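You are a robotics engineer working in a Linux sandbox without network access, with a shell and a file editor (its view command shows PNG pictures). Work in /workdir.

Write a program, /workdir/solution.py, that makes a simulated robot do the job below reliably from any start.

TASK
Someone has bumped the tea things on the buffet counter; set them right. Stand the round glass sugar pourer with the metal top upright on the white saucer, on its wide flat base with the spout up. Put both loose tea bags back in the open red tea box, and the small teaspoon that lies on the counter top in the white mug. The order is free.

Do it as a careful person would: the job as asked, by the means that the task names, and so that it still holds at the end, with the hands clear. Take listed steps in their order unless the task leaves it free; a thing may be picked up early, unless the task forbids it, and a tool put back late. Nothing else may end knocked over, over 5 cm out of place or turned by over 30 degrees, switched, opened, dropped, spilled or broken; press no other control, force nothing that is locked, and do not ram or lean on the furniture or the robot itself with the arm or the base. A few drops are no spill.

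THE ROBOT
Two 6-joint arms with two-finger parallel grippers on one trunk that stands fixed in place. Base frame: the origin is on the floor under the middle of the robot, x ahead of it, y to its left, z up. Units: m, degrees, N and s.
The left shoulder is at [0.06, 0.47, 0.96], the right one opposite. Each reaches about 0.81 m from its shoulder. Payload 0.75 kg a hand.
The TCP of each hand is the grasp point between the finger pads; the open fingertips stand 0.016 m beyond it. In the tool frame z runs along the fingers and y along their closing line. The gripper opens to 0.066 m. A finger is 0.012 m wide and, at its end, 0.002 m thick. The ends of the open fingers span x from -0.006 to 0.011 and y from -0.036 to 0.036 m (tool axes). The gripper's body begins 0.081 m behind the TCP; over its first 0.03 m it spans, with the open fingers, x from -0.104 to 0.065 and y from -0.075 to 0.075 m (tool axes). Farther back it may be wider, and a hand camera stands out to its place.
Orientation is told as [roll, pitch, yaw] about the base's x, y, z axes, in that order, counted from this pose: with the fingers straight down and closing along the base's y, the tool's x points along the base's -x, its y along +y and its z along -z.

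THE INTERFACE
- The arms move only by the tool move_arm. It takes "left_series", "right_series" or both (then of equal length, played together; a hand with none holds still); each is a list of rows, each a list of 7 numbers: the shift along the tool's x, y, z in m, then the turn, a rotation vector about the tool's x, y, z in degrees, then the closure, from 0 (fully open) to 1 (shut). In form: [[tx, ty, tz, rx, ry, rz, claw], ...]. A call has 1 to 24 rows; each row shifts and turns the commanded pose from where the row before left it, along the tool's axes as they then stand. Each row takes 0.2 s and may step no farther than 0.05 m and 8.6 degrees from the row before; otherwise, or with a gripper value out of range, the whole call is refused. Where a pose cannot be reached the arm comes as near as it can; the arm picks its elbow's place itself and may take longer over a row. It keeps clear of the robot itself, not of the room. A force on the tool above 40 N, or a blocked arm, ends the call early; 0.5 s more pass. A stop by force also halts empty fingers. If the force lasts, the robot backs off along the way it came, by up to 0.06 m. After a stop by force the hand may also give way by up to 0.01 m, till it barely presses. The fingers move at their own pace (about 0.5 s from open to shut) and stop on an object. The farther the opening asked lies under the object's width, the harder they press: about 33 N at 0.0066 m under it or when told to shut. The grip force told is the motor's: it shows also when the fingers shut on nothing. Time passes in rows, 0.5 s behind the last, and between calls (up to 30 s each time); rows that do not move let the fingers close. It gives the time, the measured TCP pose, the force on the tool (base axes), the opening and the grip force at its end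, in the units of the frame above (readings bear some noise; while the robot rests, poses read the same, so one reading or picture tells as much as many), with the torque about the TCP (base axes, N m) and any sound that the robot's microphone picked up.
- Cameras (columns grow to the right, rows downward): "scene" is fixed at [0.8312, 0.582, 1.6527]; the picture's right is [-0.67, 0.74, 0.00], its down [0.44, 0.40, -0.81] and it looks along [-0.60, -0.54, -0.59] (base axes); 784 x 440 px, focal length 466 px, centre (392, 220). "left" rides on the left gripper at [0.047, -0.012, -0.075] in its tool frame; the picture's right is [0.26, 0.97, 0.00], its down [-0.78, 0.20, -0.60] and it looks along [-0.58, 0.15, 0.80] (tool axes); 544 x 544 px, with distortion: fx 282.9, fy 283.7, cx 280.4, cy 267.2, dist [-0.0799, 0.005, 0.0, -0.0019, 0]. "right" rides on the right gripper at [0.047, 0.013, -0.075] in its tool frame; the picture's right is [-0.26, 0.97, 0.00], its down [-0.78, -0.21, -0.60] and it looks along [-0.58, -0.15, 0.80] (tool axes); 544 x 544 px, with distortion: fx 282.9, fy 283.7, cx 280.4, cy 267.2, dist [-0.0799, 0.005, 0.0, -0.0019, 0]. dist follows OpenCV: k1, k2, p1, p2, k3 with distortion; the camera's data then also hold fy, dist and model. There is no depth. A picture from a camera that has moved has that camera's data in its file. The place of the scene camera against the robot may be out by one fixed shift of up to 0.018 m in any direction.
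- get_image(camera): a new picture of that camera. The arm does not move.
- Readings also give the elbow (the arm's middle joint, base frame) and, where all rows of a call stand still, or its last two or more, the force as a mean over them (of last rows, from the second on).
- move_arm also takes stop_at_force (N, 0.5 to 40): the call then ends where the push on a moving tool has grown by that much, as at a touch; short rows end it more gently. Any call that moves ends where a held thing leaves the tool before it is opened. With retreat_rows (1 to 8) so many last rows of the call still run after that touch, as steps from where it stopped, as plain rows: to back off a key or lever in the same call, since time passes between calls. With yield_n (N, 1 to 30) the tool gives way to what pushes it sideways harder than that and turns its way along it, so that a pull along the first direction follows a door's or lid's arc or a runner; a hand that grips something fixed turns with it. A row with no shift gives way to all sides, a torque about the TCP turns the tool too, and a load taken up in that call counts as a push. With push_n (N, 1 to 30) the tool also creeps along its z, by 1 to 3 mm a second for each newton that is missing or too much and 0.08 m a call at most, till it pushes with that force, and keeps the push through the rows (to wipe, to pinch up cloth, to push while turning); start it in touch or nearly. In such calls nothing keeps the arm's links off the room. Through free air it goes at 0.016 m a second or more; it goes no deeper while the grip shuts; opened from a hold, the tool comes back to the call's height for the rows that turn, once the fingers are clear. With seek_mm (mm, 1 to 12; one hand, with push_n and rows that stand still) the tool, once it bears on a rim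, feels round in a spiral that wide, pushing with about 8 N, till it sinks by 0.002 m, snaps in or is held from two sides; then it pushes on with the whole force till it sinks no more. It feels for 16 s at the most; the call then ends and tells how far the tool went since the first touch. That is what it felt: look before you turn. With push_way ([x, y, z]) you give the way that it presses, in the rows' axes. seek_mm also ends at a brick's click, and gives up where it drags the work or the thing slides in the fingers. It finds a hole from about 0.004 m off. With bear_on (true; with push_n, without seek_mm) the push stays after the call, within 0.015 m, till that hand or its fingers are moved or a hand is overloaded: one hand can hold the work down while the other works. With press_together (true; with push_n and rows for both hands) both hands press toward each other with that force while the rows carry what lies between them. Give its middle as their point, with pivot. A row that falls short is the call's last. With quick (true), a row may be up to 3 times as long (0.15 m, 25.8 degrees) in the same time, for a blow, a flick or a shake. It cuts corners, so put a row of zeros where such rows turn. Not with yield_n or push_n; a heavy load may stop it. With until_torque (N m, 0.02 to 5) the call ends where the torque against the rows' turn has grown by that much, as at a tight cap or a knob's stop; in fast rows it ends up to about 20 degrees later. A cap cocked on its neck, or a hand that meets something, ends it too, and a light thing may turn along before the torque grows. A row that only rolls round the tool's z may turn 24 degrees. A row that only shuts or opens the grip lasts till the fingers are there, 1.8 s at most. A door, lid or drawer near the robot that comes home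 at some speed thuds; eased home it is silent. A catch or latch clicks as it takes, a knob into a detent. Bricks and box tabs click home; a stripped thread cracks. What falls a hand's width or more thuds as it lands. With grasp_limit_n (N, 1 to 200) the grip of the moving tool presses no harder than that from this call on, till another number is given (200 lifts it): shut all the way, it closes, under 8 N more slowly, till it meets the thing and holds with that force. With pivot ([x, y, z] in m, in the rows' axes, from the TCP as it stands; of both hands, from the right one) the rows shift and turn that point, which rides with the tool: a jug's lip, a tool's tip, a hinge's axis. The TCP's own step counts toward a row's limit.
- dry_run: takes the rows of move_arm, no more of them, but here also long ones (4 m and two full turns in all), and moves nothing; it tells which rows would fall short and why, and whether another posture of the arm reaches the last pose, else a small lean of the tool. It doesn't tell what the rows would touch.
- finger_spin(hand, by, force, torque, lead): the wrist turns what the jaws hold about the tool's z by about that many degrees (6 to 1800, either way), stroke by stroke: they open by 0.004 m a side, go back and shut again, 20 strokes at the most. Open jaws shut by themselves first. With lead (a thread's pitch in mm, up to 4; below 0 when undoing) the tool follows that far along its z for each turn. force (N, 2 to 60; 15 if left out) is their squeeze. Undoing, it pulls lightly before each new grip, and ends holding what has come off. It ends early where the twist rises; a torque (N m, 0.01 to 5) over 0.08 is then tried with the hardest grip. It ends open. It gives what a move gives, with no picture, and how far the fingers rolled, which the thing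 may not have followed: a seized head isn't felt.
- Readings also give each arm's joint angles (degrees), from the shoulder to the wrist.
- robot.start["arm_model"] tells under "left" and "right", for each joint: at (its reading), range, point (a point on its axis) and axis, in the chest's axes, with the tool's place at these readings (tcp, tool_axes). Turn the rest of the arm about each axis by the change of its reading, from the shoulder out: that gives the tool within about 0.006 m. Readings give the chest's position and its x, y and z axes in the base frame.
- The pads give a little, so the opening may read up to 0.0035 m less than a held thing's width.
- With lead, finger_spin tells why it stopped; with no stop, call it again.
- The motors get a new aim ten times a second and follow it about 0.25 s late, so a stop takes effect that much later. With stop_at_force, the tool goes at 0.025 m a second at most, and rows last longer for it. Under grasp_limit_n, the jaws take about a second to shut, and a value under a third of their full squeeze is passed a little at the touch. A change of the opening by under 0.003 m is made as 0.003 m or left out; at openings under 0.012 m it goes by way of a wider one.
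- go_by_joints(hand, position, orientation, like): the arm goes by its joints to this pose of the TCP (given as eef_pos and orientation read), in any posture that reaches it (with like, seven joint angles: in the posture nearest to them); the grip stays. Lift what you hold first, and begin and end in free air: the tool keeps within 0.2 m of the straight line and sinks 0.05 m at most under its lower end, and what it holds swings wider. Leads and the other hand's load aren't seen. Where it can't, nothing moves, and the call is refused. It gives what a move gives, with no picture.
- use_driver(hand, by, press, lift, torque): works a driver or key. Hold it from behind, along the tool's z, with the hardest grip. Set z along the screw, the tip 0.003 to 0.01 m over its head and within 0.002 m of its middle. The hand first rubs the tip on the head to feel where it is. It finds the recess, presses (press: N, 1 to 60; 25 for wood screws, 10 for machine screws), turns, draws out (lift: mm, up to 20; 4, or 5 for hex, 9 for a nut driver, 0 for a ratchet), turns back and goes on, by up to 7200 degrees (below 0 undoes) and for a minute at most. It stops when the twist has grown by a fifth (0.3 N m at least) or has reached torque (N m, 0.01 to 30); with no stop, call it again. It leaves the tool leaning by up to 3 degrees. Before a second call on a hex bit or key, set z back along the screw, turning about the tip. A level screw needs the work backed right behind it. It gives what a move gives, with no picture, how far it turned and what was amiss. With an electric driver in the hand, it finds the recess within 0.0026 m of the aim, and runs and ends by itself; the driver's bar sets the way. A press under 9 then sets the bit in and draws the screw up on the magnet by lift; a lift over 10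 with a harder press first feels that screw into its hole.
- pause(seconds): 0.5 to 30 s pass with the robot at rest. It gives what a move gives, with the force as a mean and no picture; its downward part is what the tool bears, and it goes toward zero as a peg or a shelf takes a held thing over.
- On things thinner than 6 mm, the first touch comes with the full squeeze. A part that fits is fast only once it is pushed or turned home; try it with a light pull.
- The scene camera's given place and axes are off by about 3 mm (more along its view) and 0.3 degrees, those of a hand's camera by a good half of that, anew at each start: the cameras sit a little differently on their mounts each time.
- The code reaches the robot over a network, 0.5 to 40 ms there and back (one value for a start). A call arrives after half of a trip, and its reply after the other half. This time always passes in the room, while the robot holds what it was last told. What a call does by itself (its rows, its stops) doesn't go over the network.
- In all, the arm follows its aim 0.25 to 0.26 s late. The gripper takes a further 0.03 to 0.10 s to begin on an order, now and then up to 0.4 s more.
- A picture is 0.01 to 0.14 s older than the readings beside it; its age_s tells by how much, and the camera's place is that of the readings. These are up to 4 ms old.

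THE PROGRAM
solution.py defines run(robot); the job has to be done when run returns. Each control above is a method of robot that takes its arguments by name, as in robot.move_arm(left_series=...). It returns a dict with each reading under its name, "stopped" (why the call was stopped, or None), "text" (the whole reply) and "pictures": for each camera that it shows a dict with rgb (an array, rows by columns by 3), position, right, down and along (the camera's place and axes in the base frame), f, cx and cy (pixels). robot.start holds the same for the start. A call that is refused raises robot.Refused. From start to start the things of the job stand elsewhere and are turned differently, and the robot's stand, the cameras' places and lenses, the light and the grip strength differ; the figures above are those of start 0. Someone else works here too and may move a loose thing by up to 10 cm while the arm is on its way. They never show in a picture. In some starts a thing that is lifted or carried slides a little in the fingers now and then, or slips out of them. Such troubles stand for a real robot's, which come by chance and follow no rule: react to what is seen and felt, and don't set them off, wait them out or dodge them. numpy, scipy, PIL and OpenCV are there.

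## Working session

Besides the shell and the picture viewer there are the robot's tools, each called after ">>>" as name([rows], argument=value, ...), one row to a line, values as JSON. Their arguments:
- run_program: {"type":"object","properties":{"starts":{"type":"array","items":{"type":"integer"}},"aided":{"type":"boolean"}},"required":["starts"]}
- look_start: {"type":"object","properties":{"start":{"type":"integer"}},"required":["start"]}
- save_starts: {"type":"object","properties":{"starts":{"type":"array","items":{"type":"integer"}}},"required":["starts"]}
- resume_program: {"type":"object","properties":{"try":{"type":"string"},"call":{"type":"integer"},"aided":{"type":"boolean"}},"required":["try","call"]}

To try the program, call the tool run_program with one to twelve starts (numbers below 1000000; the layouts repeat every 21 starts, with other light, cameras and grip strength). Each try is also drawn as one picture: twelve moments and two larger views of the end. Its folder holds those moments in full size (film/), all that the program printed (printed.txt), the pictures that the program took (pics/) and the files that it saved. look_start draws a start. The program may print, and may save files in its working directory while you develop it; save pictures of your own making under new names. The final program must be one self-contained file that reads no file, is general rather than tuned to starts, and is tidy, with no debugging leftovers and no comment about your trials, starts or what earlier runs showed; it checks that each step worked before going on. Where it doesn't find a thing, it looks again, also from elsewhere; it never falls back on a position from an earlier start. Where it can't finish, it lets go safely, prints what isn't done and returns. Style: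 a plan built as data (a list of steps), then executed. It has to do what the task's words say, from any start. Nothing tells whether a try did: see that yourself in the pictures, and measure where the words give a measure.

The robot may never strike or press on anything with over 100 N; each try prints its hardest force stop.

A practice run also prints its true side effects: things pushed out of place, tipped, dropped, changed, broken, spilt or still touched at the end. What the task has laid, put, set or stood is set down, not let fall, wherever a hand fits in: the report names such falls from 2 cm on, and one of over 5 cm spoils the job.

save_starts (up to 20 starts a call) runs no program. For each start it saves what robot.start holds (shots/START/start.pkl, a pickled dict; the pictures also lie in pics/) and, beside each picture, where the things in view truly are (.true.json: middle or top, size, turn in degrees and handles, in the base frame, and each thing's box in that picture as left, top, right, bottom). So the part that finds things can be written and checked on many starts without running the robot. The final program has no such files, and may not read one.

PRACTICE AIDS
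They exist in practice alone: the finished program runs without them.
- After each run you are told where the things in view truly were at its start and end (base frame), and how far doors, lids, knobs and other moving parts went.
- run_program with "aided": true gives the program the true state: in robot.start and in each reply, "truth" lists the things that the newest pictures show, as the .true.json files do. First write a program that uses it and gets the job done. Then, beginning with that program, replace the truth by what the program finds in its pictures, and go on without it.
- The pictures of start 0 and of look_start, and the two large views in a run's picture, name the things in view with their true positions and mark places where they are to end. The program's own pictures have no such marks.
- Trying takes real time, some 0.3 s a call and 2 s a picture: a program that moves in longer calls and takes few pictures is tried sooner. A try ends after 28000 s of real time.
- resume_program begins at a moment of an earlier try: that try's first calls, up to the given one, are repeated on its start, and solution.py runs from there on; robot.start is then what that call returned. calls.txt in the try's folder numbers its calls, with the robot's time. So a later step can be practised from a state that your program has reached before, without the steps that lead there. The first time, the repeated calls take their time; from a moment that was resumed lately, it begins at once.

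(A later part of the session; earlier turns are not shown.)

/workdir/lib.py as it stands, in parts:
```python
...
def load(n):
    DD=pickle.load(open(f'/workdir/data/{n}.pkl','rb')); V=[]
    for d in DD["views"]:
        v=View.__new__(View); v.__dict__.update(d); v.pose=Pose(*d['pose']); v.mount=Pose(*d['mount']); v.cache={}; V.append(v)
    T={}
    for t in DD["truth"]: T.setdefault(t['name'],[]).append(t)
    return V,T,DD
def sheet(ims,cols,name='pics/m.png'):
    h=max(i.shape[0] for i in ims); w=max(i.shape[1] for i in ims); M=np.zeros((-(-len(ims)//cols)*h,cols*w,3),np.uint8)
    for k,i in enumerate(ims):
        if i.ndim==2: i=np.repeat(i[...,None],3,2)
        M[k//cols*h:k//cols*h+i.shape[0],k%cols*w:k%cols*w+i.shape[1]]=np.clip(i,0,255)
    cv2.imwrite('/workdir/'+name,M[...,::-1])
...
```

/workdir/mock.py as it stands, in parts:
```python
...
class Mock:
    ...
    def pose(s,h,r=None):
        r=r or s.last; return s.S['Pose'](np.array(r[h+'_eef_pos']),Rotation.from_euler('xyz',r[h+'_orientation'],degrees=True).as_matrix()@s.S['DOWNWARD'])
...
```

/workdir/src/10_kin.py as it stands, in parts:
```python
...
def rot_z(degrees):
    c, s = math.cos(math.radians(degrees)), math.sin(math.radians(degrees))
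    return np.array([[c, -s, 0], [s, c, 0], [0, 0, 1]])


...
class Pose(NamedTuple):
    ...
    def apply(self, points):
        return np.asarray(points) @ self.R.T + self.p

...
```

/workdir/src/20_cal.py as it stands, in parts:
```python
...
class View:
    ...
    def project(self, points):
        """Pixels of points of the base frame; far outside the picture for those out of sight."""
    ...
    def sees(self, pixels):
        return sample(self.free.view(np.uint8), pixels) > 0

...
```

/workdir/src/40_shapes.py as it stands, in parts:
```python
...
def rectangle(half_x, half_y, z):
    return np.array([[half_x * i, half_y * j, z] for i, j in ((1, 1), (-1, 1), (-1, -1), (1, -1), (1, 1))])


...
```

```bash
cd /workdir && cat src/30_arm.py src/40_shapes.py src/45_find.py
```

```text
# ---------------------------------------------------------------- arms

FULL_OPENING = 0.066
FINGERTIP = 0.016
# One finger as two convex parts, in tool axes, with y counted outward from its tip's inner face.
FINGER_PARTS = (
    np.array([[x, y, z] for z, xs, ys in ((FINGERTIP, (-0.003, 0.007), (0.0, 0.003)),
                                          (-0.055, (-0.027, 0.023), (0.007, 0.031))) for x in xs for y in ys]),
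    np.array([[0.018 + 0.011 * math.cos(a), y, -0.052 + 0.011 * math.sin(a)]
              for a in np.radians(np.arange(0, 360, 45)) for y in (0.004, 0.025)]
             + [[x, y, -0.08] for x in (-0.027, 0.022) for y in (0.004, 0.025)]),
)


def finger_points(opening, count):
    """Point sets that fill the convex parts of both fingers."""
    for part, sign in itertools.product(FINGER_PARTS, (-1, 1)):
        corners = (part + [0, opening / 2, 0]) * [1, sign, 1]
        first, second = np.triu_indices(len(corners), 1)
        shares = np.linspace(0, 1, count)[:, None, None]
        yield (corners[first] * (1 - shares) + corners[second] * shares).reshape(-1, 3)


class Arm:
    """One arm. Poses and joints given to it are true ones: it allows for the joints' offsets, sag and friction."""

    def __init__(self, robot, side):
        self.robot, self.side = robot, side
        start = robot.start
        model = start["arm_model"][side]
        self.chain = Chain(np.add(start["chest position"], model["point"][1]))
        self.signs = np.array([1, 1, 1, 1, 1, 1] if model["axis"][0][2] > 0 else [-1, 1, 1, -1, 1, -1])
        self.offsets = np.zeros(6)
        self.trim = np.zeros(6)
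        self.claw = 0.0
        self.read(start)
        self.aim = self.reading.copy()
        self.home = self.reading.copy()
        self.mount = self.chain.pose(self.reading).inverse() @ View(start["pictures"][side]).pose

    def read(self, reply):
        side = self.side
        self.reply = reply
        axes = Rotation.from_euler("xyz", reply[side + "_orientation"], degrees=True).as_matrix() @ DOWNWARD
        coarse = np.delete(reply[side + "_joint angles"], 2) * self.signs
        fine = self.chain.solve(Pose(np.array(reply[side + "_eef_pos"]), axes))
        self.reading = fine if fine is not None and np.abs(fine - coarse).max() < 0.6 else coarse
        self.opening = reply[side + "_gripper_width"]
        self.force = np.array(reply[side + "_contact_force"])

    @property
    def joints(self):
        return self.reading + self.offsets

    @property
    def tool(self):
        return self.chain.pose(self.joints)

    def solve(self, pose):
        """True joints for a pose, or None where the arm has no comfortable posture for it."""
        q = self.chain.solve(pose)
        if q is None or np.any(q - self.offsets < JOINT_LOW) or np.any(q - self.offsets > JOINT_HIGH):
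            return None
        return q

    def leaning(self, place, lean, roll):
        """Pose at a place with the fingers leaning away from the shoulder and rolled about their length."""
        place = np.asarray(place, float)
        return Pose(place, rot_z(bearing(place - self.chain.shoulder)) @ rot_y(-lean) @ DOWNWARD @ rot_z(roll))

    def line(self, goal, start=None):
        """Joints along the straight way to a pose, or None if some part of it is out of reach."""
        start = start or self.tool
        distance, angle = start.gap(goal)
        parts = max(1, math.ceil(distance / 0.012), math.ceil(angle / 4))
        path = [self.chain.solve(start)] + [self.solve(start.toward(goal, k / parts)) for k in range(1, parts + 1)]
        if any(q is None for q in path) or np.abs(np.diff(path, axis=0)).max() > 30:
            return None
        return path[1:]

    def dead_band(self, q):
        """Middle and half width of the range in which each joint comes to rest about its command."""
        tool, _, points = self.chain.links(q)
        reach = (np.array([points[2], points[3], tool.p]) - self.chain.shoulder) @ rot_z(q[0])[:, 0]
        load = reach @ [7.52, 9.94, 3.14]
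        return (np.array([0, 0.175 * load, -0.08, 0, 0.3, 0]),
                np.array([0.16, 0.55 + 0.095 * load, 0.55, 0.22, 0.3, 0.15]))

    def commands(self, path):
        """Motor commands that make the soft joints follow a path of true joints."""
        held, command = self.joints, self.aim
        for q in path:
            middle, width = self.dead_band(q)
            moving = np.abs(q - held) > 0.07
            command = np.where(moving, q - self.offsets - middle + width * np.sign(q - held) + self.trim, command)
            command[2] = max(command[2], JOINT_LOW[2] - 3)
            held = np.where(moving, q, held)
            yield command

    def timed(self, path, speed):
        """The path resampled to one point a row, starting and ending gently; speed is the share of the limit."""
        path = np.array([self.joints, *path])
        poses = [self.chain.pose(q) for q in path]
        gaps = np.array([a.gap(b) for a, b in zip(poses, poses[1:])])
        length = np.r_[0, np.cumsum(np.max(np.c_[gaps / [0.036, 7.0], np.abs(np.diff(path, axis=0)) / 10], 1) + 1e-6)]
        rows = math.ceil(length[-1] / speed * 1.2)
        time = np.arange(1, rows + 1) / rows
        done = length[-1] * (time - 0.6 * np.sin(2 * np.pi * time) / (2 * np.pi) * min(1, 4 / rows))
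        return np.array([np.interp(done, length, joint) for joint in path.T]).T

    def send(self, commands, still=0, **options):
        """Play commands; returns the reason if the robot stopped early."""
        rows, aims, last = [], [], self.aim
        for command in commands:
            distance, angle = self.chain.pose(last).gap(self.chain.pose(command))
            parts = max(1, math.ceil(distance / 0.044), math.ceil(angle / 7.8))
            aims += [last + (command - last) * k / parts for k in range(1, parts + 1)]
            last = command
        aims += [last] * still
        for before, after in zip([self.aim] + aims, aims):
            step = self.chain.pose(before).inverse() @ self.chain.pose(after)
            rows.append([*step.p.tolist(), *np.degrees(turn_of(step.R)).tolist(), self.claw])
        for first in range(0, len(rows), 24):
            reply = self.robot.move_arm(**{self.side + "_series": rows[first:first + 24]}, **options)
            self.read(reply)
            if reply["stopped"]:
                self.aim = self.reading.copy()
                return reply["stopped"]
            self.aim = aims[min(first + 24, len(aims)) - 1]
        return None

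    def follow(self, path, speed=1.0, still=0, **options):
        return self.send(list(self.commands(self.timed(path, speed))), still, **options)

    def synchronise(self):
        """Give the motors a command that is known exactly, at the present place."""
        aim = self.reading - self.dead_band(self.reading)[0]
        pose = self.chain.pose(aim)
        angles = Rotation.from_matrix(pose.R @ DOWNWARD).as_euler("xyz", degrees=True)
        try:
            self.read(self.robot.go_by_joints(hand=self.side, position=pose.p.tolist(), orientation=angles.tolist(),
                                              like=self.reply[self.side + "_joint angles"]))
        except self.robot.Refused:
            pass
        self.aim = aim

    def settle(self, goal, tolerance=0.0015, tries=4):
        """Correct small errors in free air; returns the distance that is left."""
        q = self.chain.solve(goal)
        for _ in range(tries):
            distance, angle = self.tool.gap(goal)
            if q is None or (distance < tolerance and angle < 1.0):
                break
            if self.follow([q], speed=0.15, still=1):
                break
            self.trim = np.clip(self.trim + 0.6 * (q - self.joints), -1.2, 1.2)
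        return self.tool.gap(goal)[0]

    def set_opening(self, opening, still=3, **options):
        self.claw = float(np.clip(1 - opening / FULL_OPENING, 0, 1))
        return self.send([], still, **options)

    def look(self):
        """A picture of the hand camera, with the fingers masked."""
        view = View(self.robot.get_image(camera=self.side)["pictures"][self.side])
        joints = self.chain.solve(view.pose @ self.mount.inverse())
        view.side, view.mount = self.side, self.mount
        view.joints = joints if joints is not None and np.abs(joints - self.reading).max() < 2 else self.reading
        tool = view.pose @ self.mount.inverse()
        hidden = np.zeros(view.free.shape, np.uint8)
        for points in finger_points(self.opening, 6):
            pixels = view.project(tool.apply(points))
            cv2.fillConvexPoly(hidden, cv2.convexHull(pixels[pixels[:, 0] > -900].astype(np.int32)), 1)
        view.free = cv2.dilate(hidden, cv2.getStructuringElement(cv2.MORPH_ELLIPSE, (25, 25))) == 0
        return view
# ---------------------------------------------------------------- shapes of the things

COUNTER = 0.9
D = dict(sr=.075, sz=.02, mr=.039, mi=.035, mz=.095, mb=.038, bl=.069, bw=.028, bz=.078, bL=.07, bW=.033, bk=.035,
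         gx=.022, gy=.028, gz=.007, gi=.006, giz=.009, p0=-.064, p1=.021, r0=.031, r1=.0265, c0=.049, c1=.061, cr=.026,
         ws=.0475, wa=.0225, wb=.0145, wz=.011, h0=.004, h1=.002, z0=.002, z1=.012)
D.update({'sr': 0.0753, 'sz': 0.0204, 'mr': 0.040, 'mi': 0.036, 'mz': 0.0947, 'mb': 0.038, 'bl': 0.0635, 'bw': 0.025, 'bz': 0.0785, 'bL': 0.066, 'bW': 0.0327, 'bk': 0.0348,
          'gx': 0.022, 'gy': 0.028, 'gz': 0.0063, 'gi': 0.0065, 'giz': 0.008, 'ws': 0.0475, 'wa': 0.024, 'wb': 0.016, 'wz': 0.008, 'h0': 0.005, 'h1': 0.002, 'z0': 0.001, 'z1': 0.013,
          'p0': -0.0615, 'p1': 0.021, 'r0': 0.0293, 'r1': 0.0265})


class Edge(NamedTuple):
    """A line on a thing with more of a tone on its left (sign 1), on its right (-1) or on either side (0)."""
    line: np.ndarray
    tone: tuple
    sign: int
    weight: float = 1.0


def ring(radius, z, count=32):
    angles = np.linspace(0, 2 * np.pi, count + 1)
    return np.c_[radius * np.cos(angles), radius * np.sin(angles), np.full(count + 1, z)]


def rectangle(half_x, half_y, z):
    return np.array([[half_x * i, half_y * j, z] for i, j in ((1, 1), (-1, 1), (-1, -1), (1, -1), (1, 1))])


def silhouette(eye, *lines):
    """The outline, counter-clockwise, of the convex hull of some lines as seen from a place."""
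    corners = np.concatenate(lines)
    back = unit(eye - corners.mean(0))
    right = unit(np.cross(np.eye(3)[np.abs(back).argmin()], back))
    local = (corners - eye) @ np.array([right, np.cross(back, right), -back]).T
    hull = cv2.convexHull((local[:, :2] / local[:, 2:]).astype(np.float32), returnPoints=False).ravel()
    return corners[np.r_[hull, hull[0]]]


def saucer_edges(eye):
    rim = ring(D['sr'], D['sz'])
    return [Edge(rim, PALE, 1), Edge(rim, BRIGHT, 1)]


def mug_edges(eye):
    rim = ring(D['mr'], D['mz'])
    return [Edge(ring(D['mi'], D['mz']), BRIGHT, -1, 2.0), Edge(rim, BRIGHT, 1),
            Edge(silhouette(eye, rim, ring(D['mb'], 0.003)), PALE, 1)]


def box_edges(eye):
    rim = rectangle(D['bl'], D['bw'], D['bz'])
    outline = silhouette(eye, rim, rectangle(D['bL'], D['bW'], D['bk']), rectangle(D['bL'], D['bW'], 0))
    walls = [outline[k:k + 2] for k in range(len(outline) - 1) if outline[k:k + 2, 2].min() < D['bz']]
    return [Edge(rim, PALE, 1, 2.0), Edge(outline, BRIGHT, -1)] + [Edge(wall, PALE, -1) for wall in walls]


def bag_edges(eye):
    outer, inner = rectangle(D['gx'], D['gy'], D['gz']), rectangle(D['gx'] - D['gi'], D['gy'] - D['gi'], D['giz'])
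    return [Edge(outer, PALE, 1), Edge(outer, BRIGHT, 1), Edge(inner, PALE, -1), Edge(inner, BRIGHT, -1)]


def spoon_edges(eye):
    bowl = ring(1, D['wz'], 16) * [D['wa'], D['wb'], 1] + [D['ws'], 0, 0]
    handle = np.array([[0.024, D['h1'], D['z1']], [-0.07, D['h0'], D['z0']], [-0.07, -D['h0'], D['z0']], [0.024, -D['h1'], D['z1']]])
    return [Edge(line, *look) for line in (bowl, handle) for look in ((BRIGHT, -1), (PALE, 1), (BRIGHT, 0))]


def pourer_edges(eye):
    sugar = silhouette(eye, ring(D['r0'], D['p0']), ring(D['r1'], D['p1']))
    cap = silhouette(eye, ring(D['cr'], D['c0']), ring(D['cr'], D['c1']), ring(0.012, 0.0675))
    return [Edge(sugar, PALE, 1), Edge(sugar, BRIGHT, 1), Edge(cap, BRIGHT, 0, 0.5), Edge(cap, PALE, 0, 0.5)]


class Shape(NamedTuple):
    """How a thing looks and rests. `level` is the height of its clearest edges; `grain` the size of its details."""
    edges: callable
    rest: Pose
    symmetry: int
    level: float
    grain: float


FLAT = Pose(np.zeros(3), np.eye(3))
SAUCER = Shape(saucer_edges, FLAT, 0, 0.02, 0.004)
MUG = Shape(mug_edges, FLAT, 0, 0.095, 0.003)
BOX = Shape(box_edges, FLAT, 180, 0.078, 0.004)
BAG = Shape(bag_edges, FLAT, 180, 0.008, 0.002)
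SPOON = Shape(spoon_edges, FLAT, 360, 0.007, 0.003)
LYING_POURER = Shape(pourer_edges, Pose(UP * 0.031, rot_y(93)), 360, 0.035, 0.005)
# ---------------------------------------------------------------- finding things

class Find(NamedTuple):
    score: float
    pose: Pose


def elements(line, spacing):
    """Middles and steps of short equal pieces of a line."""
    length = np.r_[0, np.cumsum(np.linalg.norm(np.diff(line, axis=0), axis=1))]
    marks = np.linspace(0, length[-1], max(1, round(length[-1] / spacing)) + 1)
    ends = np.array([np.interp(marks, length, axis) for axis in line.T]).T
    return (ends[1:] + ends[:-1]) / 2, np.diff(ends, axis=0)


def match(shape, pose, views, changes, grain):
    """How well the pictures show a thing at a pose, for each of some small changes (shift, turn) of it."""
    turns = Rotation.from_rotvec(changes[:, 3:]).as_matrix()
    total, weight, expected = np.zeros(len(changes)), 0.0, 1e-9
    for view in views:
        distance = np.linalg.norm(view.pose.p - pose.p)
        nearness = min(0.3 / distance, 2.0) ** 2
        edges = shape.edges(pose.local(view.pose.p))
        pieces = [elements(edge.line, 0.007) for edge in edges]
        owner = np.repeat(np.arange(len(edges)), [len(middles) for middles, _ in pieces])
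        middles, runs = (np.concatenate(part) @ pose.R.T for part in zip(*pieces))
        shares = np.array([edge.weight for edge in edges])[owner] * np.linalg.norm(runs, axis=1)
        expected = shares.sum()
        pixels = view.project(pose.p + middles)
        seen = view.sees(pixels)
        if seen.sum() < 8:
            continue
        along = unit(view.project(pose.p + middles + 0.1 * runs) - pixels)
        spots = view.project(pose.p + changes[:, None, :3] + middles @ turns.transpose(0, 2, 1))
        for k, edge in enumerate(edges):
            mine = seen & (owner == k)
            if not mine.any():
                continue
            rise = sample(view.edges(edge.tone, grain * view.focal[0] / distance), spots[:, mine])
            across = rise[..., 0] * along[mine, 1] - rise[..., 1] * along[mine, 0]
            fit = edge.sign * across if edge.sign else np.abs(across) - np.abs((rise * along[mine]).sum(-1))
            total += nearness * (fit @ shares[mine])
        weight += nearness * shares[seen].sum()
    return total / (weight + 0.25 * expected)


def refine(shape, pose, views, spread, fineness=0.001, rounds=6):
    """The best fit near a pose; spread is how far to search in x, y, z (m) and about them (degrees)."""
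    random = np.random.default_rng(0)
    spread = np.r_[spread[:3], np.radians(spread[3:])]
    for k, grain in enumerate(np.geomspace(max(shape.grain, fineness), fineness, rounds)):
        changes = np.r_[np.zeros((1, 6)), random.normal(size=(90, 6)) * spread * 0.62 ** k]
        change = changes[np.argsort(-match(shape, pose, views, changes, grain))[:4]].mean(0)
        pose = Pose(pose.p + change[:3], turn(change[3:]) @ pose.R)
    return Find(match(shape, pose, views, np.zeros((1, 6)), 0.0015)[0], pose)


def proposals(shape, views, low, high, count, floor=COUNTER):
    """Likely resting poses of a thing in a rectangle, from the edges that the views agree on at its level."""
    cell, border = shape.grain * 0.7, 0.09
    xs, ys = (np.arange(a - border, b + border, cell) for a, b in zip(low, high))
    plane = np.stack(np.broadcast_arrays(xs, ys[:, None], floor + shape.level), -1)
    fields, weight = {BRIGHT: 0, PALE: 0}, 0.3
    for view in views:
        pixels = view.project(plane)
        rays = view.pose.p - plane
        distance = np.linalg.norm(rays, axis=-1)
        seen = view.sees(pixels)
        share = np.float32(seen * np.minimum(0.3 / distance, 1.5) * np.clip(rays[..., 2] / distance, 0, 1) ** 2)
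        weight = weight + share
        for tone in fields:
            top = sample(cv2.GaussianBlur(view.tone(tone), (0, 0), 1.0), pixels)
            fields[tone] = fields[tone] + steps(top, seen, shape.grain / cell) * share[..., None]
    rests = [Pose(np.zeros(3), rot_z(yaw)) @ shape.rest for yaw in np.arange(0, max(shape.symmetry, 1), 7.5)]
    half, scores = round(border / cell), []
    for rest in rests:
        stencils = {tone: np.zeros((2 * half + 1, 2 * half + 1, 2), np.float32) for tone in fields}
        for edge in shape.edges(rest.local(10 * UP)):
            middles, runs = elements(rest.apply(edge.line), cell)
            column, row = (np.round(middles[:, :2] / cell).astype(int) + half).T
            np.add.at(stencils[edge.tone], (row, column), edge.sign * edge.weight * np.c_[-runs[:, 1], runs[:, 0]])
        scores.append(sum(cv2.filter2D(fields[tone][..., k] / weight, -1, stencils[tone][..., k])
                          for tone in fields for k in (0, 1))[half:-half, half:-half])
    scores = np.array(scores)
    peaks = np.argwhere(scores == ndimage.maximum_filter(scores, (9, 9, 9), mode="wrap"))
    peaks = peaks[np.argsort(-scores[tuple(peaks.T)])[:count]]
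    return [rests[k].moved([xs[column + half], ys[row + half], floor]) for k, row, column in peaks]


def search(shape, views, low, high, count=6, floor=COUNTER):
    """Fits of a resting thing in a rectangle, the best first."""
    spread = [0.004, 0.004, 0, 0, 0, 5 if shape.symmetry else 0]
    finds = [refine(shape, pose, views, spread) for pose in proposals(shape, views, low, high, count, floor)]
    return sorted(finds, key=lambda find: -find.score)


def landmark(shape, pose, views):
    """The height of a thing's middle, and where each view that shows the thing well has that point."""
    middle = pose.p * [1, 1, 0] + UP * (pose.p[2] - shape.rest.p[2] + shape.level)
    spots = {}
    for view in views:
        outline = pose.apply(np.concatenate([edge.line for edge in shape.edges(pose.local(view.pose.p))]))
        if view.sees(view.project(outline)).mean() > 0.8:
            find = refine(shape, pose, [view], [0.003, 0.003, 0, 0, 0, 0], rounds=8)
            if find.score > 0.2:
                local = view.pose.local(middle + find.pose.p - pose.p)
                spots[view] = local[:2] / local[2]
    return middle[2], spots
```

```bash
cd /workdir && cat rec.py mock.py t10.py t8.py t13.py t14.py par.sh; cat exp.py
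```

```text
# ---- development recorder
import pickle as _pickle, time as _time
NOTE=[]
def note(*a): NOTE.append(' '.join(str(np.round(x,4)) if isinstance(x,(np.ndarray,float)) else str(x) for x in a))
class Rec:
    def __init__(s,robot): s._r=robot; s.start=robot.start; s.Refused=robot.Refused; s.log=[('start',{},robot.start)]
    def __getattr__(s,n):
        def f(**k):
            r=getattr(s._r,n)(**k); s.log.append((n,k,r))
            if r.get('stopped'): note('  STOPPED call',len(s.log)-1,r['stopped'])
            extra=[l for l in r['text'].split('\n') if l and not l.startswith(('time','left_','right_','chest','taken','left joints','right joints'))]
            if extra: note('  TEXT',len(s.log)-1,extra)
            return r
        return f
_run=run
def run(robot):
    global REC
    np.set_printoptions(precision=4,suppress=True,linewidth=200)
    REC=R=Rec(robot)
    try: _run(R)
    finally:
        _pickle.dump(R.log,open('log.pkl','wb')); open('notes.txt','w').write('\n'.join(NOTE)+'\n')
"""mock.py RUN [upto]: replays a recorded run through solution.py (first `upto` calls), then goes on kinematically."""
import sys,pickle,copy,os,runpy,numpy as np
from scipy.spatial.transform import Rotation
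class Stop(BaseException): pass
class Mock:
    class Refused(Exception): pass
    def __init__(s,S,log,upto,kinematic=True):
        s.S=S; s.log=log; s.start=log[0][2]; s.i=0; s.upto=min(upto,len(log)-1); s.last=s.start; s.kinematic=kinematic; s.cmd={}
        s.ch={h:S['Chain']([0.06,y,0.96]) for h,y in (('left',.47),('right',-.47))}
    def pose(s,h,r=None):
        r=r or s.last; return s.S['Pose'](np.array(r[h+'_eef_pos']),Rotation.from_euler('xyz',r[h+'_orientation'],degrees=True).as_matrix()@s.S['DOWNWARD'])
    def put(s,h,P):
        r=dict(s.last); q=s.ch[h].solve(P); r['stopped']=None; r['text']=''; s.cmd[h]=P
        if q is None: print('MOCK unreachable'); return r
        A=s.S['Arm'].__new__(s.S['Arm']); A.chain=s.ch[h]; m,w=A.dead_band(q); sg=np.array([1,1,1,1,1,1] if s.start['arm_model'][h]['axis'][0][2]>0 else [-1,1,1,-1,1,-1]); q=np.clip(np.delete(r[h+'_joint angles'],2)*sg,q+m-w,q+m+w); P=s.ch[h].pose(q)
        r[h+'_eef_pos']=P.p; r[h+'_orientation']=Rotation.from_matrix(P.R@s.S['DOWNWARD']).as_euler('xyz',degrees=True); r[h+'_joint angles']=list(np.insert(q*sg,2,0)); s.last=r; return r
    def __getattr__(s,n):
        def f(**k):
            if s.i<s.upto and s.log[s.i+1][0]==n:
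                s.i+=1; r=s.log[s.i][2]
                if 'left_eef_pos' in r: s.last=r
                return r
            if s.upto: print('MOCK replay ends at',s.i,n); s.upto=0
            if not s.kinematic: raise Stop()
            if n=='get_image':
                h=k['camera']; p=dict(s.start['pictures'][h])
                if h!='scene':
                    V=s.S['View'](p).pose; V=s.pose(h)@s.pose(h,s.start).inverse()@V
                    p.update(position=V.p,right=V.R[:,0],down=V.R[:,1],along=V.R[:,2])
                return dict(pictures={h:p},text='',truth=s.start.get('truth'))
            if n=='go_by_joints': return s.put(k['hand'],s.S['Pose'](np.array(k['position']),Rotation.from_euler('xyz',k['orientation'],degrees=True).as_matrix()@s.S['DOWNWARD']))
            r=s.last
            for h in('left','right'):
                if h+'_series' in k:
                    P=s.cmd.get(h) or s.pose(h); assert 0<len(k[h+'_series'])<=24
                    for w in k[h+'_series']:
                        assert np.linalg.norm(w[:3])<=.05 and np.linalg.norm(w[3:6])<=8.6 and 0<=w[6]<=1,w
                        P=P@s.S['Pose'](np.array(w[:3]),s.S['turn'](np.radians(w[3:6]))); r=s.put(h,P)
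                    r[h+'_gripper_width']=0.066*(1-w[6])
            return r
        return f
def replay(run,upto=10**6,kinematic=True,file='/workdir/solution.py'):
    S=runpy.run_path(file); S=S['run'].__globals__
    log=pickle.load(open(f'/workdir/runs/{run}/log.pkl','rb')); os.makedirs('/tmp/mock',exist_ok=True); os.chdir('/tmp/mock')
    try: S['run'](Mock(S,log,upto,kinematic))
    except Stop: pass
    finally: os.chdir('/workdir')
    return S
if __name__=='__main__':
    try: replay(sys.argv[1],int(sys.argv[2]) if len(sys.argv)>2 else 10**6,len(sys.argv)<4)
    finally: print(open('/tmp/mock/notes.txt').read()[-3000:])
from lib import *
SH={'saucer':SAUCER,'mug':MUG,'tea box':BOX,'tea bag':BAG,'teaspoon':SPOON,'sugar pourer':LYING_POURER}
import os
for n in map(int,sys.argv[1:]):
    V,T,DD=load(n); cal=Calibration(CH); t0=time.time()
    for v in V: cal.add(v)
    cal.errors=DD['errors']
    obj=[]
    for name,sh in SH.items():
        for t in T[name]:
            c=centre_of(name,t); f=search(sh,V,c[:2]-0.025,c[:2]+0.025,3)[0]; obj.append([name,sh,t,f])
    for it in range(3):
        if it!=1: print(n,' '.join('%s %.2f(%+.0f,%+.0f)'%(nm[-3:],f.score,*((f.pose.p-centre_of(nm,t))[:2]*1000)) for nm,sh,t,f in obj),[len(m[1]) for m in cal.landmarks],flush=True)
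        if it==2: break
        cal.landmarks=[m for m in (landmark(sh,f.pose,V) for nm,sh,t,f in obj if sh is not SPOON) if len(m[1])>=2]
        cal.solve()
        for o in obj: o[3]=refine(o[1],o[3].pose,V,[.004,.004,0,0,0,3 if o[1].symmetry else 0],rounds=8)
    for d,v in zip(DD['views'],V): d['pose']=tuple(v.pose)
    DD['errors']=cal.errors; DD['fits']=[(nm,t,tuple(f.pose)) for nm,sh,t,f in obj]; DD['points']=cal.points
    pickle.dump(DD,open(f'data/{n+100}.pkl','wb'))
from lib import *
SH={'saucer':SAUCER,'mug':MUG,'tea box':BOX,'tea bag':BAG,'teaspoon':SPOON,'sugar pourer':LYING_POURER}
out={}
for n in map(int,sys.argv[1:]):
    V,T,_=load(n); t0=time.time(); line=f'{n} '
    for name,sh in SH.items():
        F=search(sh,V,(0.18,-0.5),(0.78,0.5))
        true=[]
        for t in T[name]:
            c=centre_of(name,t); near=[f for f in F if np.linalg.norm(f.pose.p[:2]-c[:2])<0.012]
            if near: e=(near[0].pose.p-c)*1000; line+='%s %.2f(%+.0f,%+.0f) '%(name[-3:],near[0].score,e[0],e[1]); true.append(near[0]); out.setdefault(name,[]).append((n,tuple(near[0].pose),t))
            else: line+=name[-3:]+' MISSED '
        false=[f.score for f in F if all(np.linalg.norm(f.pose.p[:2]-centre_of(name,t)[:2])>=0.012 for t in T[name])]
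        line+='/%.2f | '%max(false+[0])
    print(line,'%.0fs'%(time.time()-t0),flush=True)
pickle.dump(out,open(f'data/fits{sys.argv[1]}.pkl','wb'))
from lib import *
ims=[]
for n in (126,129,132):
    V,T,DD=load(n); nm,t,p=[f for f in DD['fits'] if f[0]=='tea box'][0]; pose=refine(BOX,Pose(*p),V,[.004,.004,0,0,0,3]).pose
    print(pose.p-t['centre']); row=[]
    for v in V:
        c=pose.p+UP*.04; px=v.project(c); d=np.linalg.norm(c-v.pose.p); h=int(283*.1/d)
        if px.min()<h or px.max()>543-h or not v.sees(v.project(pose.apply(rectangle(.06,.03,.07)))).all(): continue
        im=draw(v,BOX,pose,cv2.resize(v.rgb,None,fx=3,fy=3,interpolation=cv2.INTER_CUBIC),zoom=3); x,y=(px*3).astype(int)
        row.append(cv2.resize(im[y-3*h:y+3*h,x-3*h:x+3*h],(370,370)))
    ims+=row[:4]
sheet(ims[:8],4)
from lib import *
ims=[]
for n,ks in ((121,(2,8)),(127,(4,9)),(130,(1,12)),(133,(3,13)),(136,(5,7)),(139,(6,10))):
    V,T,DD=load(n)
    for k in ks:
        v=V[k]; L=np.log(cv2.GaussianBlur(v.rgb.astype(np.float32),(0,0),1.2)+6); C=np.stack([L[...,0]-L[...,2],L[...,1]-(L[...,0]+L[...,2])/2,L.mean(-1)],-1)
        Y,X=np.meshgrid(np.arange(.35,-.3,-.005),np.arange(.65,.33,-.005)); px=v.project(np.stack([X,Y,0*X+.9],-1)); c=sample(C,px)[v.sees(px)]
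        m=np.median(c,0); r=(C-m)/[m[0],m[0],1]
        ims.append(np.vstack([cv2.resize(a,(250,250),interpolation=cv2.INTER_AREA) for a in (v.rgb,np.clip(128+r*[200,600,0],0,255).astype(np.uint8))])); print(n,k,m.round(2),end='; ')
sheet(ims,6)
#!/bin/bash
# par.sh script.py offset : runs on all 21 layouts in two processes
export OMP_NUM_THREADS=1 OPENBLAS_NUM_THREADS=1; o=${2:-0}
python $1 $(seq $((21+o)) $((31+o))) > /tmp/o1.txt 2>&1 & python $1 $(seq $((32+o)) $((41+o))) > /tmp/o2.txt 2>&1; wait; cat /tmp/o1.txt /tmp/o2.txt
def run(robot):
    arms,cal=survey(robot)
```

View /workdir/start0/pics/000_scene.png

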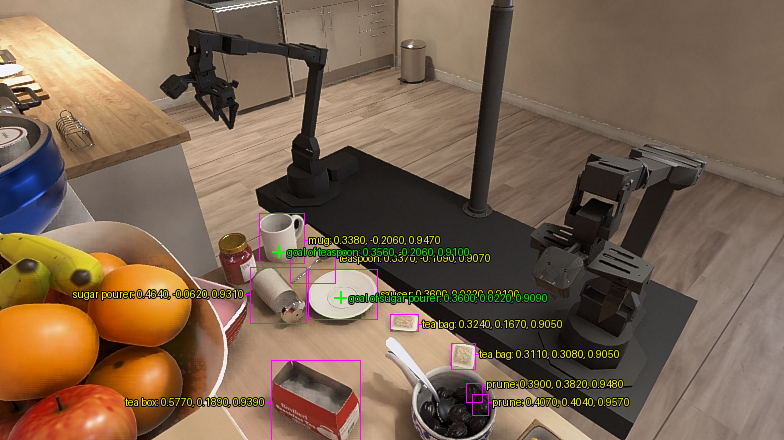

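```bash
cd /workdir && cat > u1.py <<'E'
from lib import *
V,T,DD=load(int(sys.argv[1]))
sheet([cv2.resize(v.rgb,(380,380),interpolation=cv2.INTER_AREA) for v in V],5)
print({k:len(v) for k,v in T.items()})
E
python u1.py 121
```

```text
{'sugar pourer': 1, 'saucer': 1, 'tea bag': 2, 'tea box': 1, 'teaspoon': 1, 'mug': 1, 'walnut half': 8, 'prune': 16, 'prune spoon': 1, 'handled bowl': 1, 'lid': 1, 'strawberry jam jar': 1, 'strawberry yoghurt bowl': 1, 'orange': 1, 'yoghurt pot': 1}
```

View /workdir/pics/m.png

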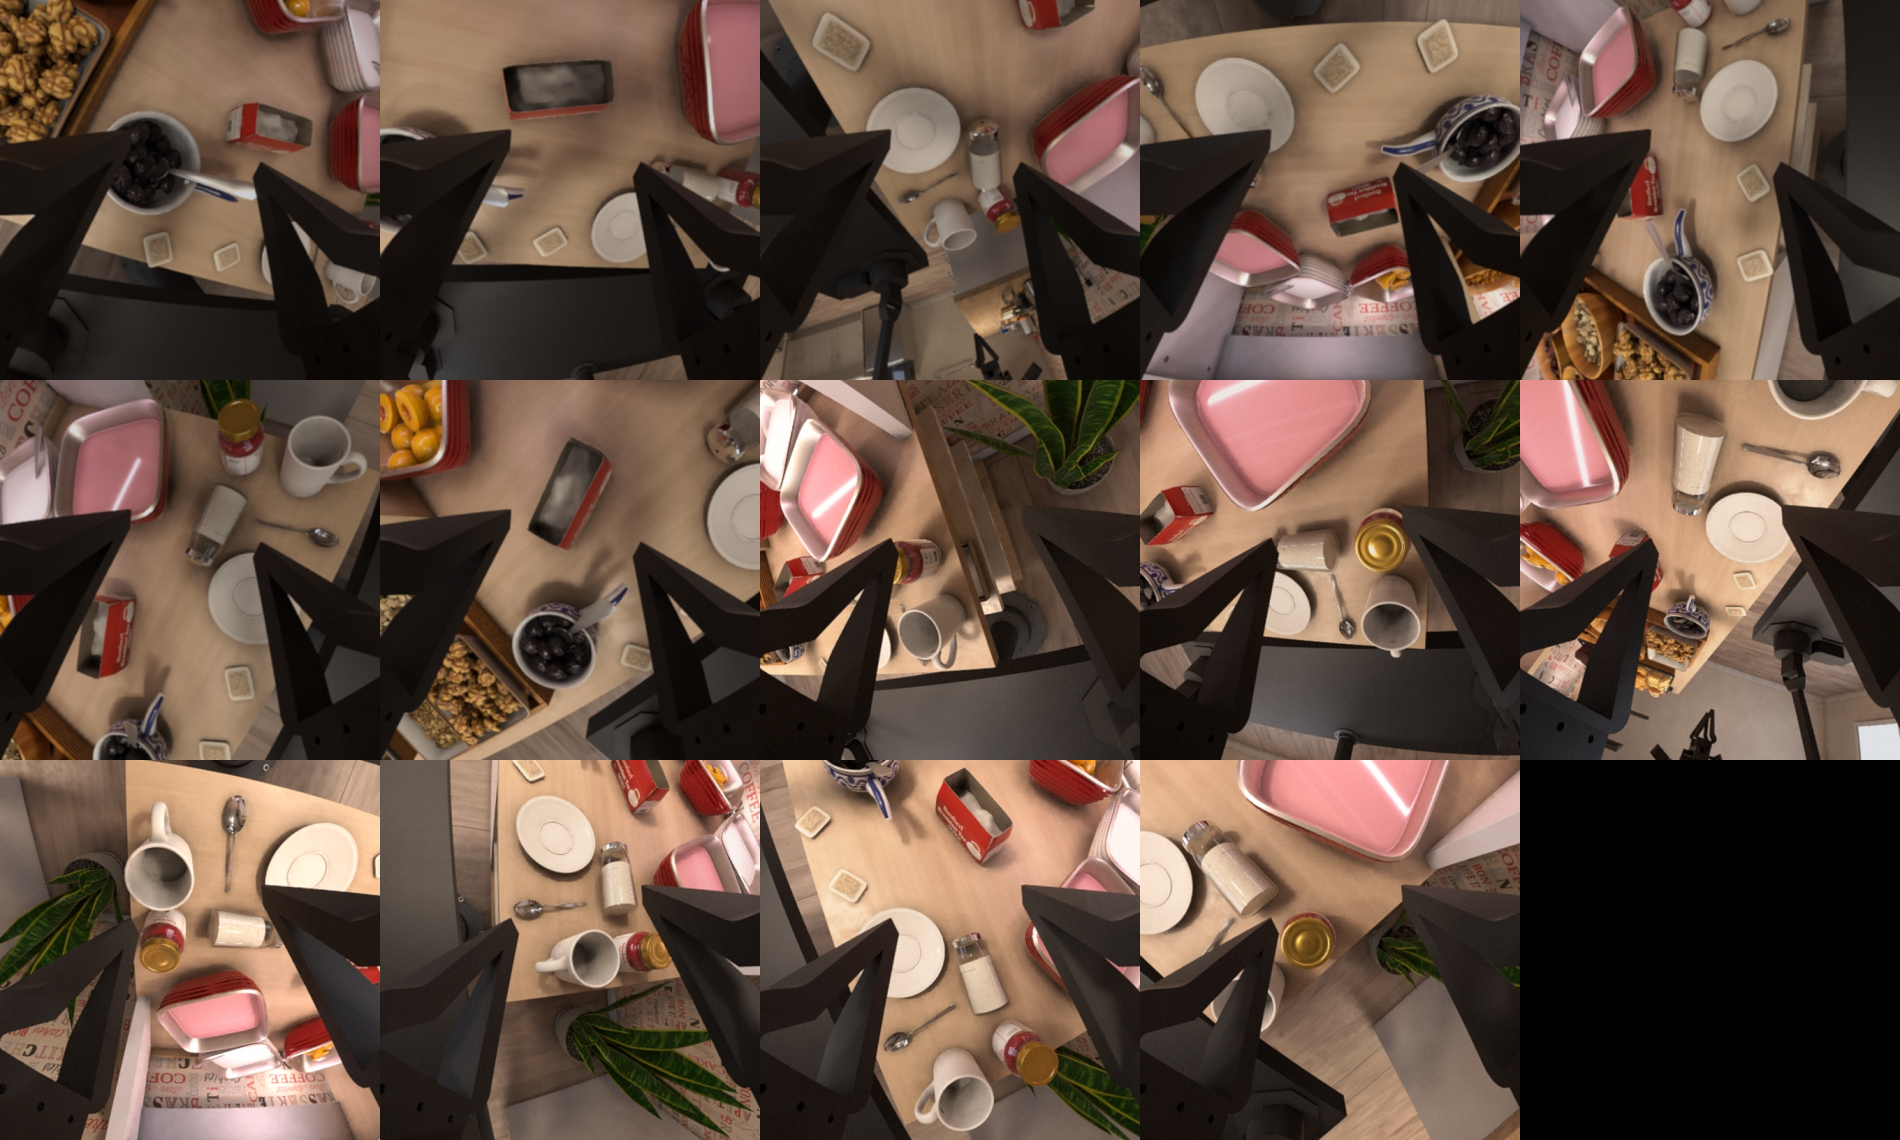

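```bash
cd /workdir
cat > u2.py <<'E'
from lib import *
import collections
for n in range(121,142):
    V,T,DD=load(n)
    f=lambda k:' '.join('(%.2f %.2f %.3f y%d)'%(*t.get('centre',t.get('top')),t.get('yaw',0)) for t in T.get(k,[]))
    print(n,'jar',f('strawberry jam jar'),'bowl',f('handled bowl'),'ps',f('prune spoon'),'box',f('tea box'),'mug',f('mug'))
print(T['handled bowl'],T['prune spoon'],T['strawberry jam jar'],T['tea box'],T['tea bag'],T['teaspoon'],T['mug'],T['saucer'],T['sugar pourer'])
E
python u2.py
```

```text
121 jar (0.47 -0.21 0.951 y-95) bowl (0.44 0.33 0.937 y-92) ps (0.44 0.32 0.962 y-86) box (0.58 0.19 0.939 y104) mug (0.34 -0.21 0.947 y-179)
122 jar (0.50 -0.17 0.951 y-86) bowl (0.38 0.36 0.937 y-83) ps (0.39 0.35 0.962 y-77) box (0.45 0.13 0.939 y95) mug (0.32 -0.19 0.947 y85)
123 jar  bowl (0.48 0.24 0.937 y-81) ps (0.48 0.23 0.962 y-75) box (0.63 0.09 0.939 y-78) mug (0.49 -0.28 0.947 y150)
124 jar (0.53 -0.22 0.951 y-96) bowl (0.51 0.32 0.937 y-93) ps (0.52 0.30 0.962 y-87) box (0.55 0.14 0.939 y-6) mug (0.41 -0.22 0.947 y-96)
125 jar (0.54 -0.23 0.951 y-95) bowl (0.51 0.31 0.937 y-92) ps (0.52 0.29 0.962 y-87) box (0.55 0.13 0.939 y-5) mug (0.36 -0.20 0.947 y31)
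126 jar (0.60 -0.33 0.951 y-94) bowl (0.56 0.21 0.937 y-91) ps (0.56 0.20 0.962 y-86) box (0.60 0.03 0.939 y-4) mug (0.43 -0.31 0.947 y-143)
127 jar  bowl (0.46 0.18 0.937 y-83) ps (0.47 0.17 0.962 y-77) box (0.53 0.01 0.939 y4) mug (0.41 -0.38 0.947 y-10)
128 jar (0.55 -0.15 0.951 y-84) bowl (0.41 0.37 0.937 y-81) ps (0.42 0.36 0.962 y-75) box (0.58 0.22 0.939 y-176) mug (0.46 -0.17 0.947 y-76)
129 jar (0.53 -0.33 0.951 y-91) bowl (0.46 0.20 0.937 y-88) ps (0.47 0.19 0.962 y-83) box (0.52 0.03 0.939 y-1) mug (0.42 -0.35 0.947 y-175)
130 jar (0.57 -0.28 0.951 y-92) bowl (0.51 0.26 0.937 y-89) ps (0.52 0.25 0.962 y-83) box (0.63 0.08 0.939 y-3) mug (0.44 -0.28 0.947 y-77)
131 jar (0.50 -0.14 0.951 y-87) bowl (0.40 0.39 0.937 y-84) ps (0.40 0.38 0.962 y-78) box (0.46 0.22 0.939 y3) mug (0.39 -0.16 0.947 y-34)
132 jar (0.62 -0.27 0.951 y-83) bowl (0.48 0.25 0.937 y-80) ps (0.48 0.24 0.962 y-75) box (0.56 0.09 0.939 y7) mug (0.45 -0.29 0.947 y-109)
133 jar (0.54 -0.20 0.951 y-88) bowl (0.45 0.34 0.937 y-85) ps (0.46 0.32 0.962 y-80) box (0.59 0.17 0.939 y-96) mug (0.42 -0.21 0.947 y-33)
134 jar (0.52 -0.28 0.951 y-97) bowl (0.50 0.26 0.937 y-94) ps (0.51 0.25 0.962 y-88) box (0.54 0.08 0.939 y-7) mug (0.39 -0.25 0.947 y-21)
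135 jar (0.57 -0.19 0.951 y-87) bowl (0.46 0.34 0.937 y-84) ps (0.47 0.33 0.962 y-78) box (0.53 0.17 0.939 y3) mug (0.44 -0.20 0.947 y-47)
136 jar (0.51 -0.19 0.951 y-91) bowl (0.44 0.35 0.937 y-88) ps (0.45 0.34 0.962 y-83) box (0.54 0.17 0.939 y9) mug (0.38 -0.17 0.947 y-100)
137 jar (0.54 -0.23 0.951 y-91) bowl (0.47 0.30 0.937 y-88) ps (0.48 0.29 0.962 y-83) box (0.53 0.13 0.939 y-1) mug (0.39 -0.22 0.947 y141)
138 jar (0.61 -0.26 0.951 y-97) bowl (0.60 0.28 0.937 y-94) ps (0.60 0.27 0.962 y-88) box (0.69 0.09 0.939 y-173) mug (0.45 -0.27 0.947 y-169)
139 jar (0.56 -0.11 0.951 y-85) bowl (0.44 0.41 0.937 y-82) ps (0.44 0.40 0.962 y-76) box (0.51 0.24 0.939 y5) mug (0.40 -0.14 0.947 y97)
140 jar (0.51 -0.09 0.951 y-91) bowl (0.44 0.44 0.937 y-88) ps (0.45 0.43 0.962 y-82) box (0.59 0.27 0.939 y113) mug (0.38 -0.11 0.947 y141)
141 jar (0.60 -0.27 0.951 y-95) bowl (0.57 0.27 0.937 y-92) ps (0.57 0.26 0.962 y-86) box (0.61 0.09 0.939 y-5) mug (0.41 -0.24 0.947 y-93)
[{'name': 'handled bowl', 'centre': [0.568, 0.27, 0.937], 'size': [0.22, 0.131, 0.075], 'yaw': -92.0, 'tilt': 0, 'foot_top_z': [0.9, 0.975]}] [{'name': 'prune spoon', 'centre': [0.574, 0.256, 0.962], 'size': [0.194, 0.042, 0.02], 'yaw': -86.0, 'tilt': 34, 'foot_top_z': [0.899, 1.025]}] [{'name': 'strawberry jam jar', 'centre': [0.602, -0.27, 0.951], 'size': [0.072, 0.072, 0.103], 'yaw': -95.0, 'tilt': 0, 'foot_top_z': [0.9, 1.003]}] [{'name': 'tea box', 'centre': [0.612, 0.09, 0.939], 'size': [0.14, 0.066, 0.078], 'yaw': -5.0, 'tilt': 0, 'foot_top_z': [0.9, 0.978]}] [{'name': 'tea bag', 'centre': [0.457, 0.098, 0.905], 'size': [0.044, 0.056, 0.01], 'yaw': -101.0, 'tilt': 0, 'foot_top_z': [0.9, 0.91]}, {'name': 'tea bag', 'centre': [0.451, 0.247, 0.905], 'size': [0.044, 0.056, 0.01], 'yaw': -107.0, 'tilt': 0,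 'foot_top_z': [0.9, 0.91]}] [{'name': 'teaspoon', 'centre': [0.556, -0.139, 0.907], 'size': [0.14, 0.029, 0.014], 'yaw': 169.0, 'tilt': 5, 'foot_top_z': [0.899, 0.915], 'handles': [[0.575, -0.143, 0.907]]}] [{'name': 'mug', 'centre': [0.405, -0.241, 0.947], 'size': [0.116, 0.078, 0.095], 'yaw': -93.0, 'tilt': 0, 'foot_top_z': [0.9, 0.995], 'handles': [[0.402, -0.295, 0.955]]}] [{'name': 'saucer', 'centre': [0.487, -0.02, 0.91], 'size': [0.15, 0.148, 0.02], 'yaw': -95.0, 'tilt': 0, 'foot_top_z': [0.9, 0.92]}] [{'name': 'sugar pourer', 'centre': [0.615, -0.058, 0.93], 'size': [0.068, 0.068, 0.135], 'yaw': 162.0, 'tilt': 93, 'foot_top_z': [0.887, 0.974]}]
```

```bash
cd /workdir && cat > u3.py <<'E'
from lib import *
ims=[]
for n in (121,124,130,133,136,140):
    V,T,DD=load(n); nm,t,p=[f for f in DD['fits'] if f[0]=='mug'][0]; pose=Pose(p[0],rot_z(t['yaw']))
    row=[]
    for v in V:
        c=pose.apply([.04,0,.05]); px=v.project(c); d=np.linalg.norm(c-v.pose.p); h=int(283*.07/d)
        if px.min()<h or px.max()>543-h or not v.sees(v.project(pose.apply(rectangle(.03,.02,.06)+[.05,0,0]))).all(): continue
        im=cv2.resize(v.rgb,None,fx=3,fy=3,interpolation=cv2.INTER_CUBIC); x,y=(px*3).astype(int)
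        H=np.array([[.04,0,.08],[.055,0,.082],[.069,0,.074],[.076,0,.055],[.069,0,.034],[.055,0,.024],[.04,0,.022]])
        for q in v.project(pose.apply(H)): cv2.circle(im,tuple(((q+.5)*3).astype(int).tolist()),2,(0,255,0),-1)
        row.append(cv2.resize(im[y-3*h:y+3*h,x-3*h:x+3*h],(300,300)))
    ims+=row[:3]
sheet(ims[:18],6)
E
python u3.py
```

```text
(no output)
```

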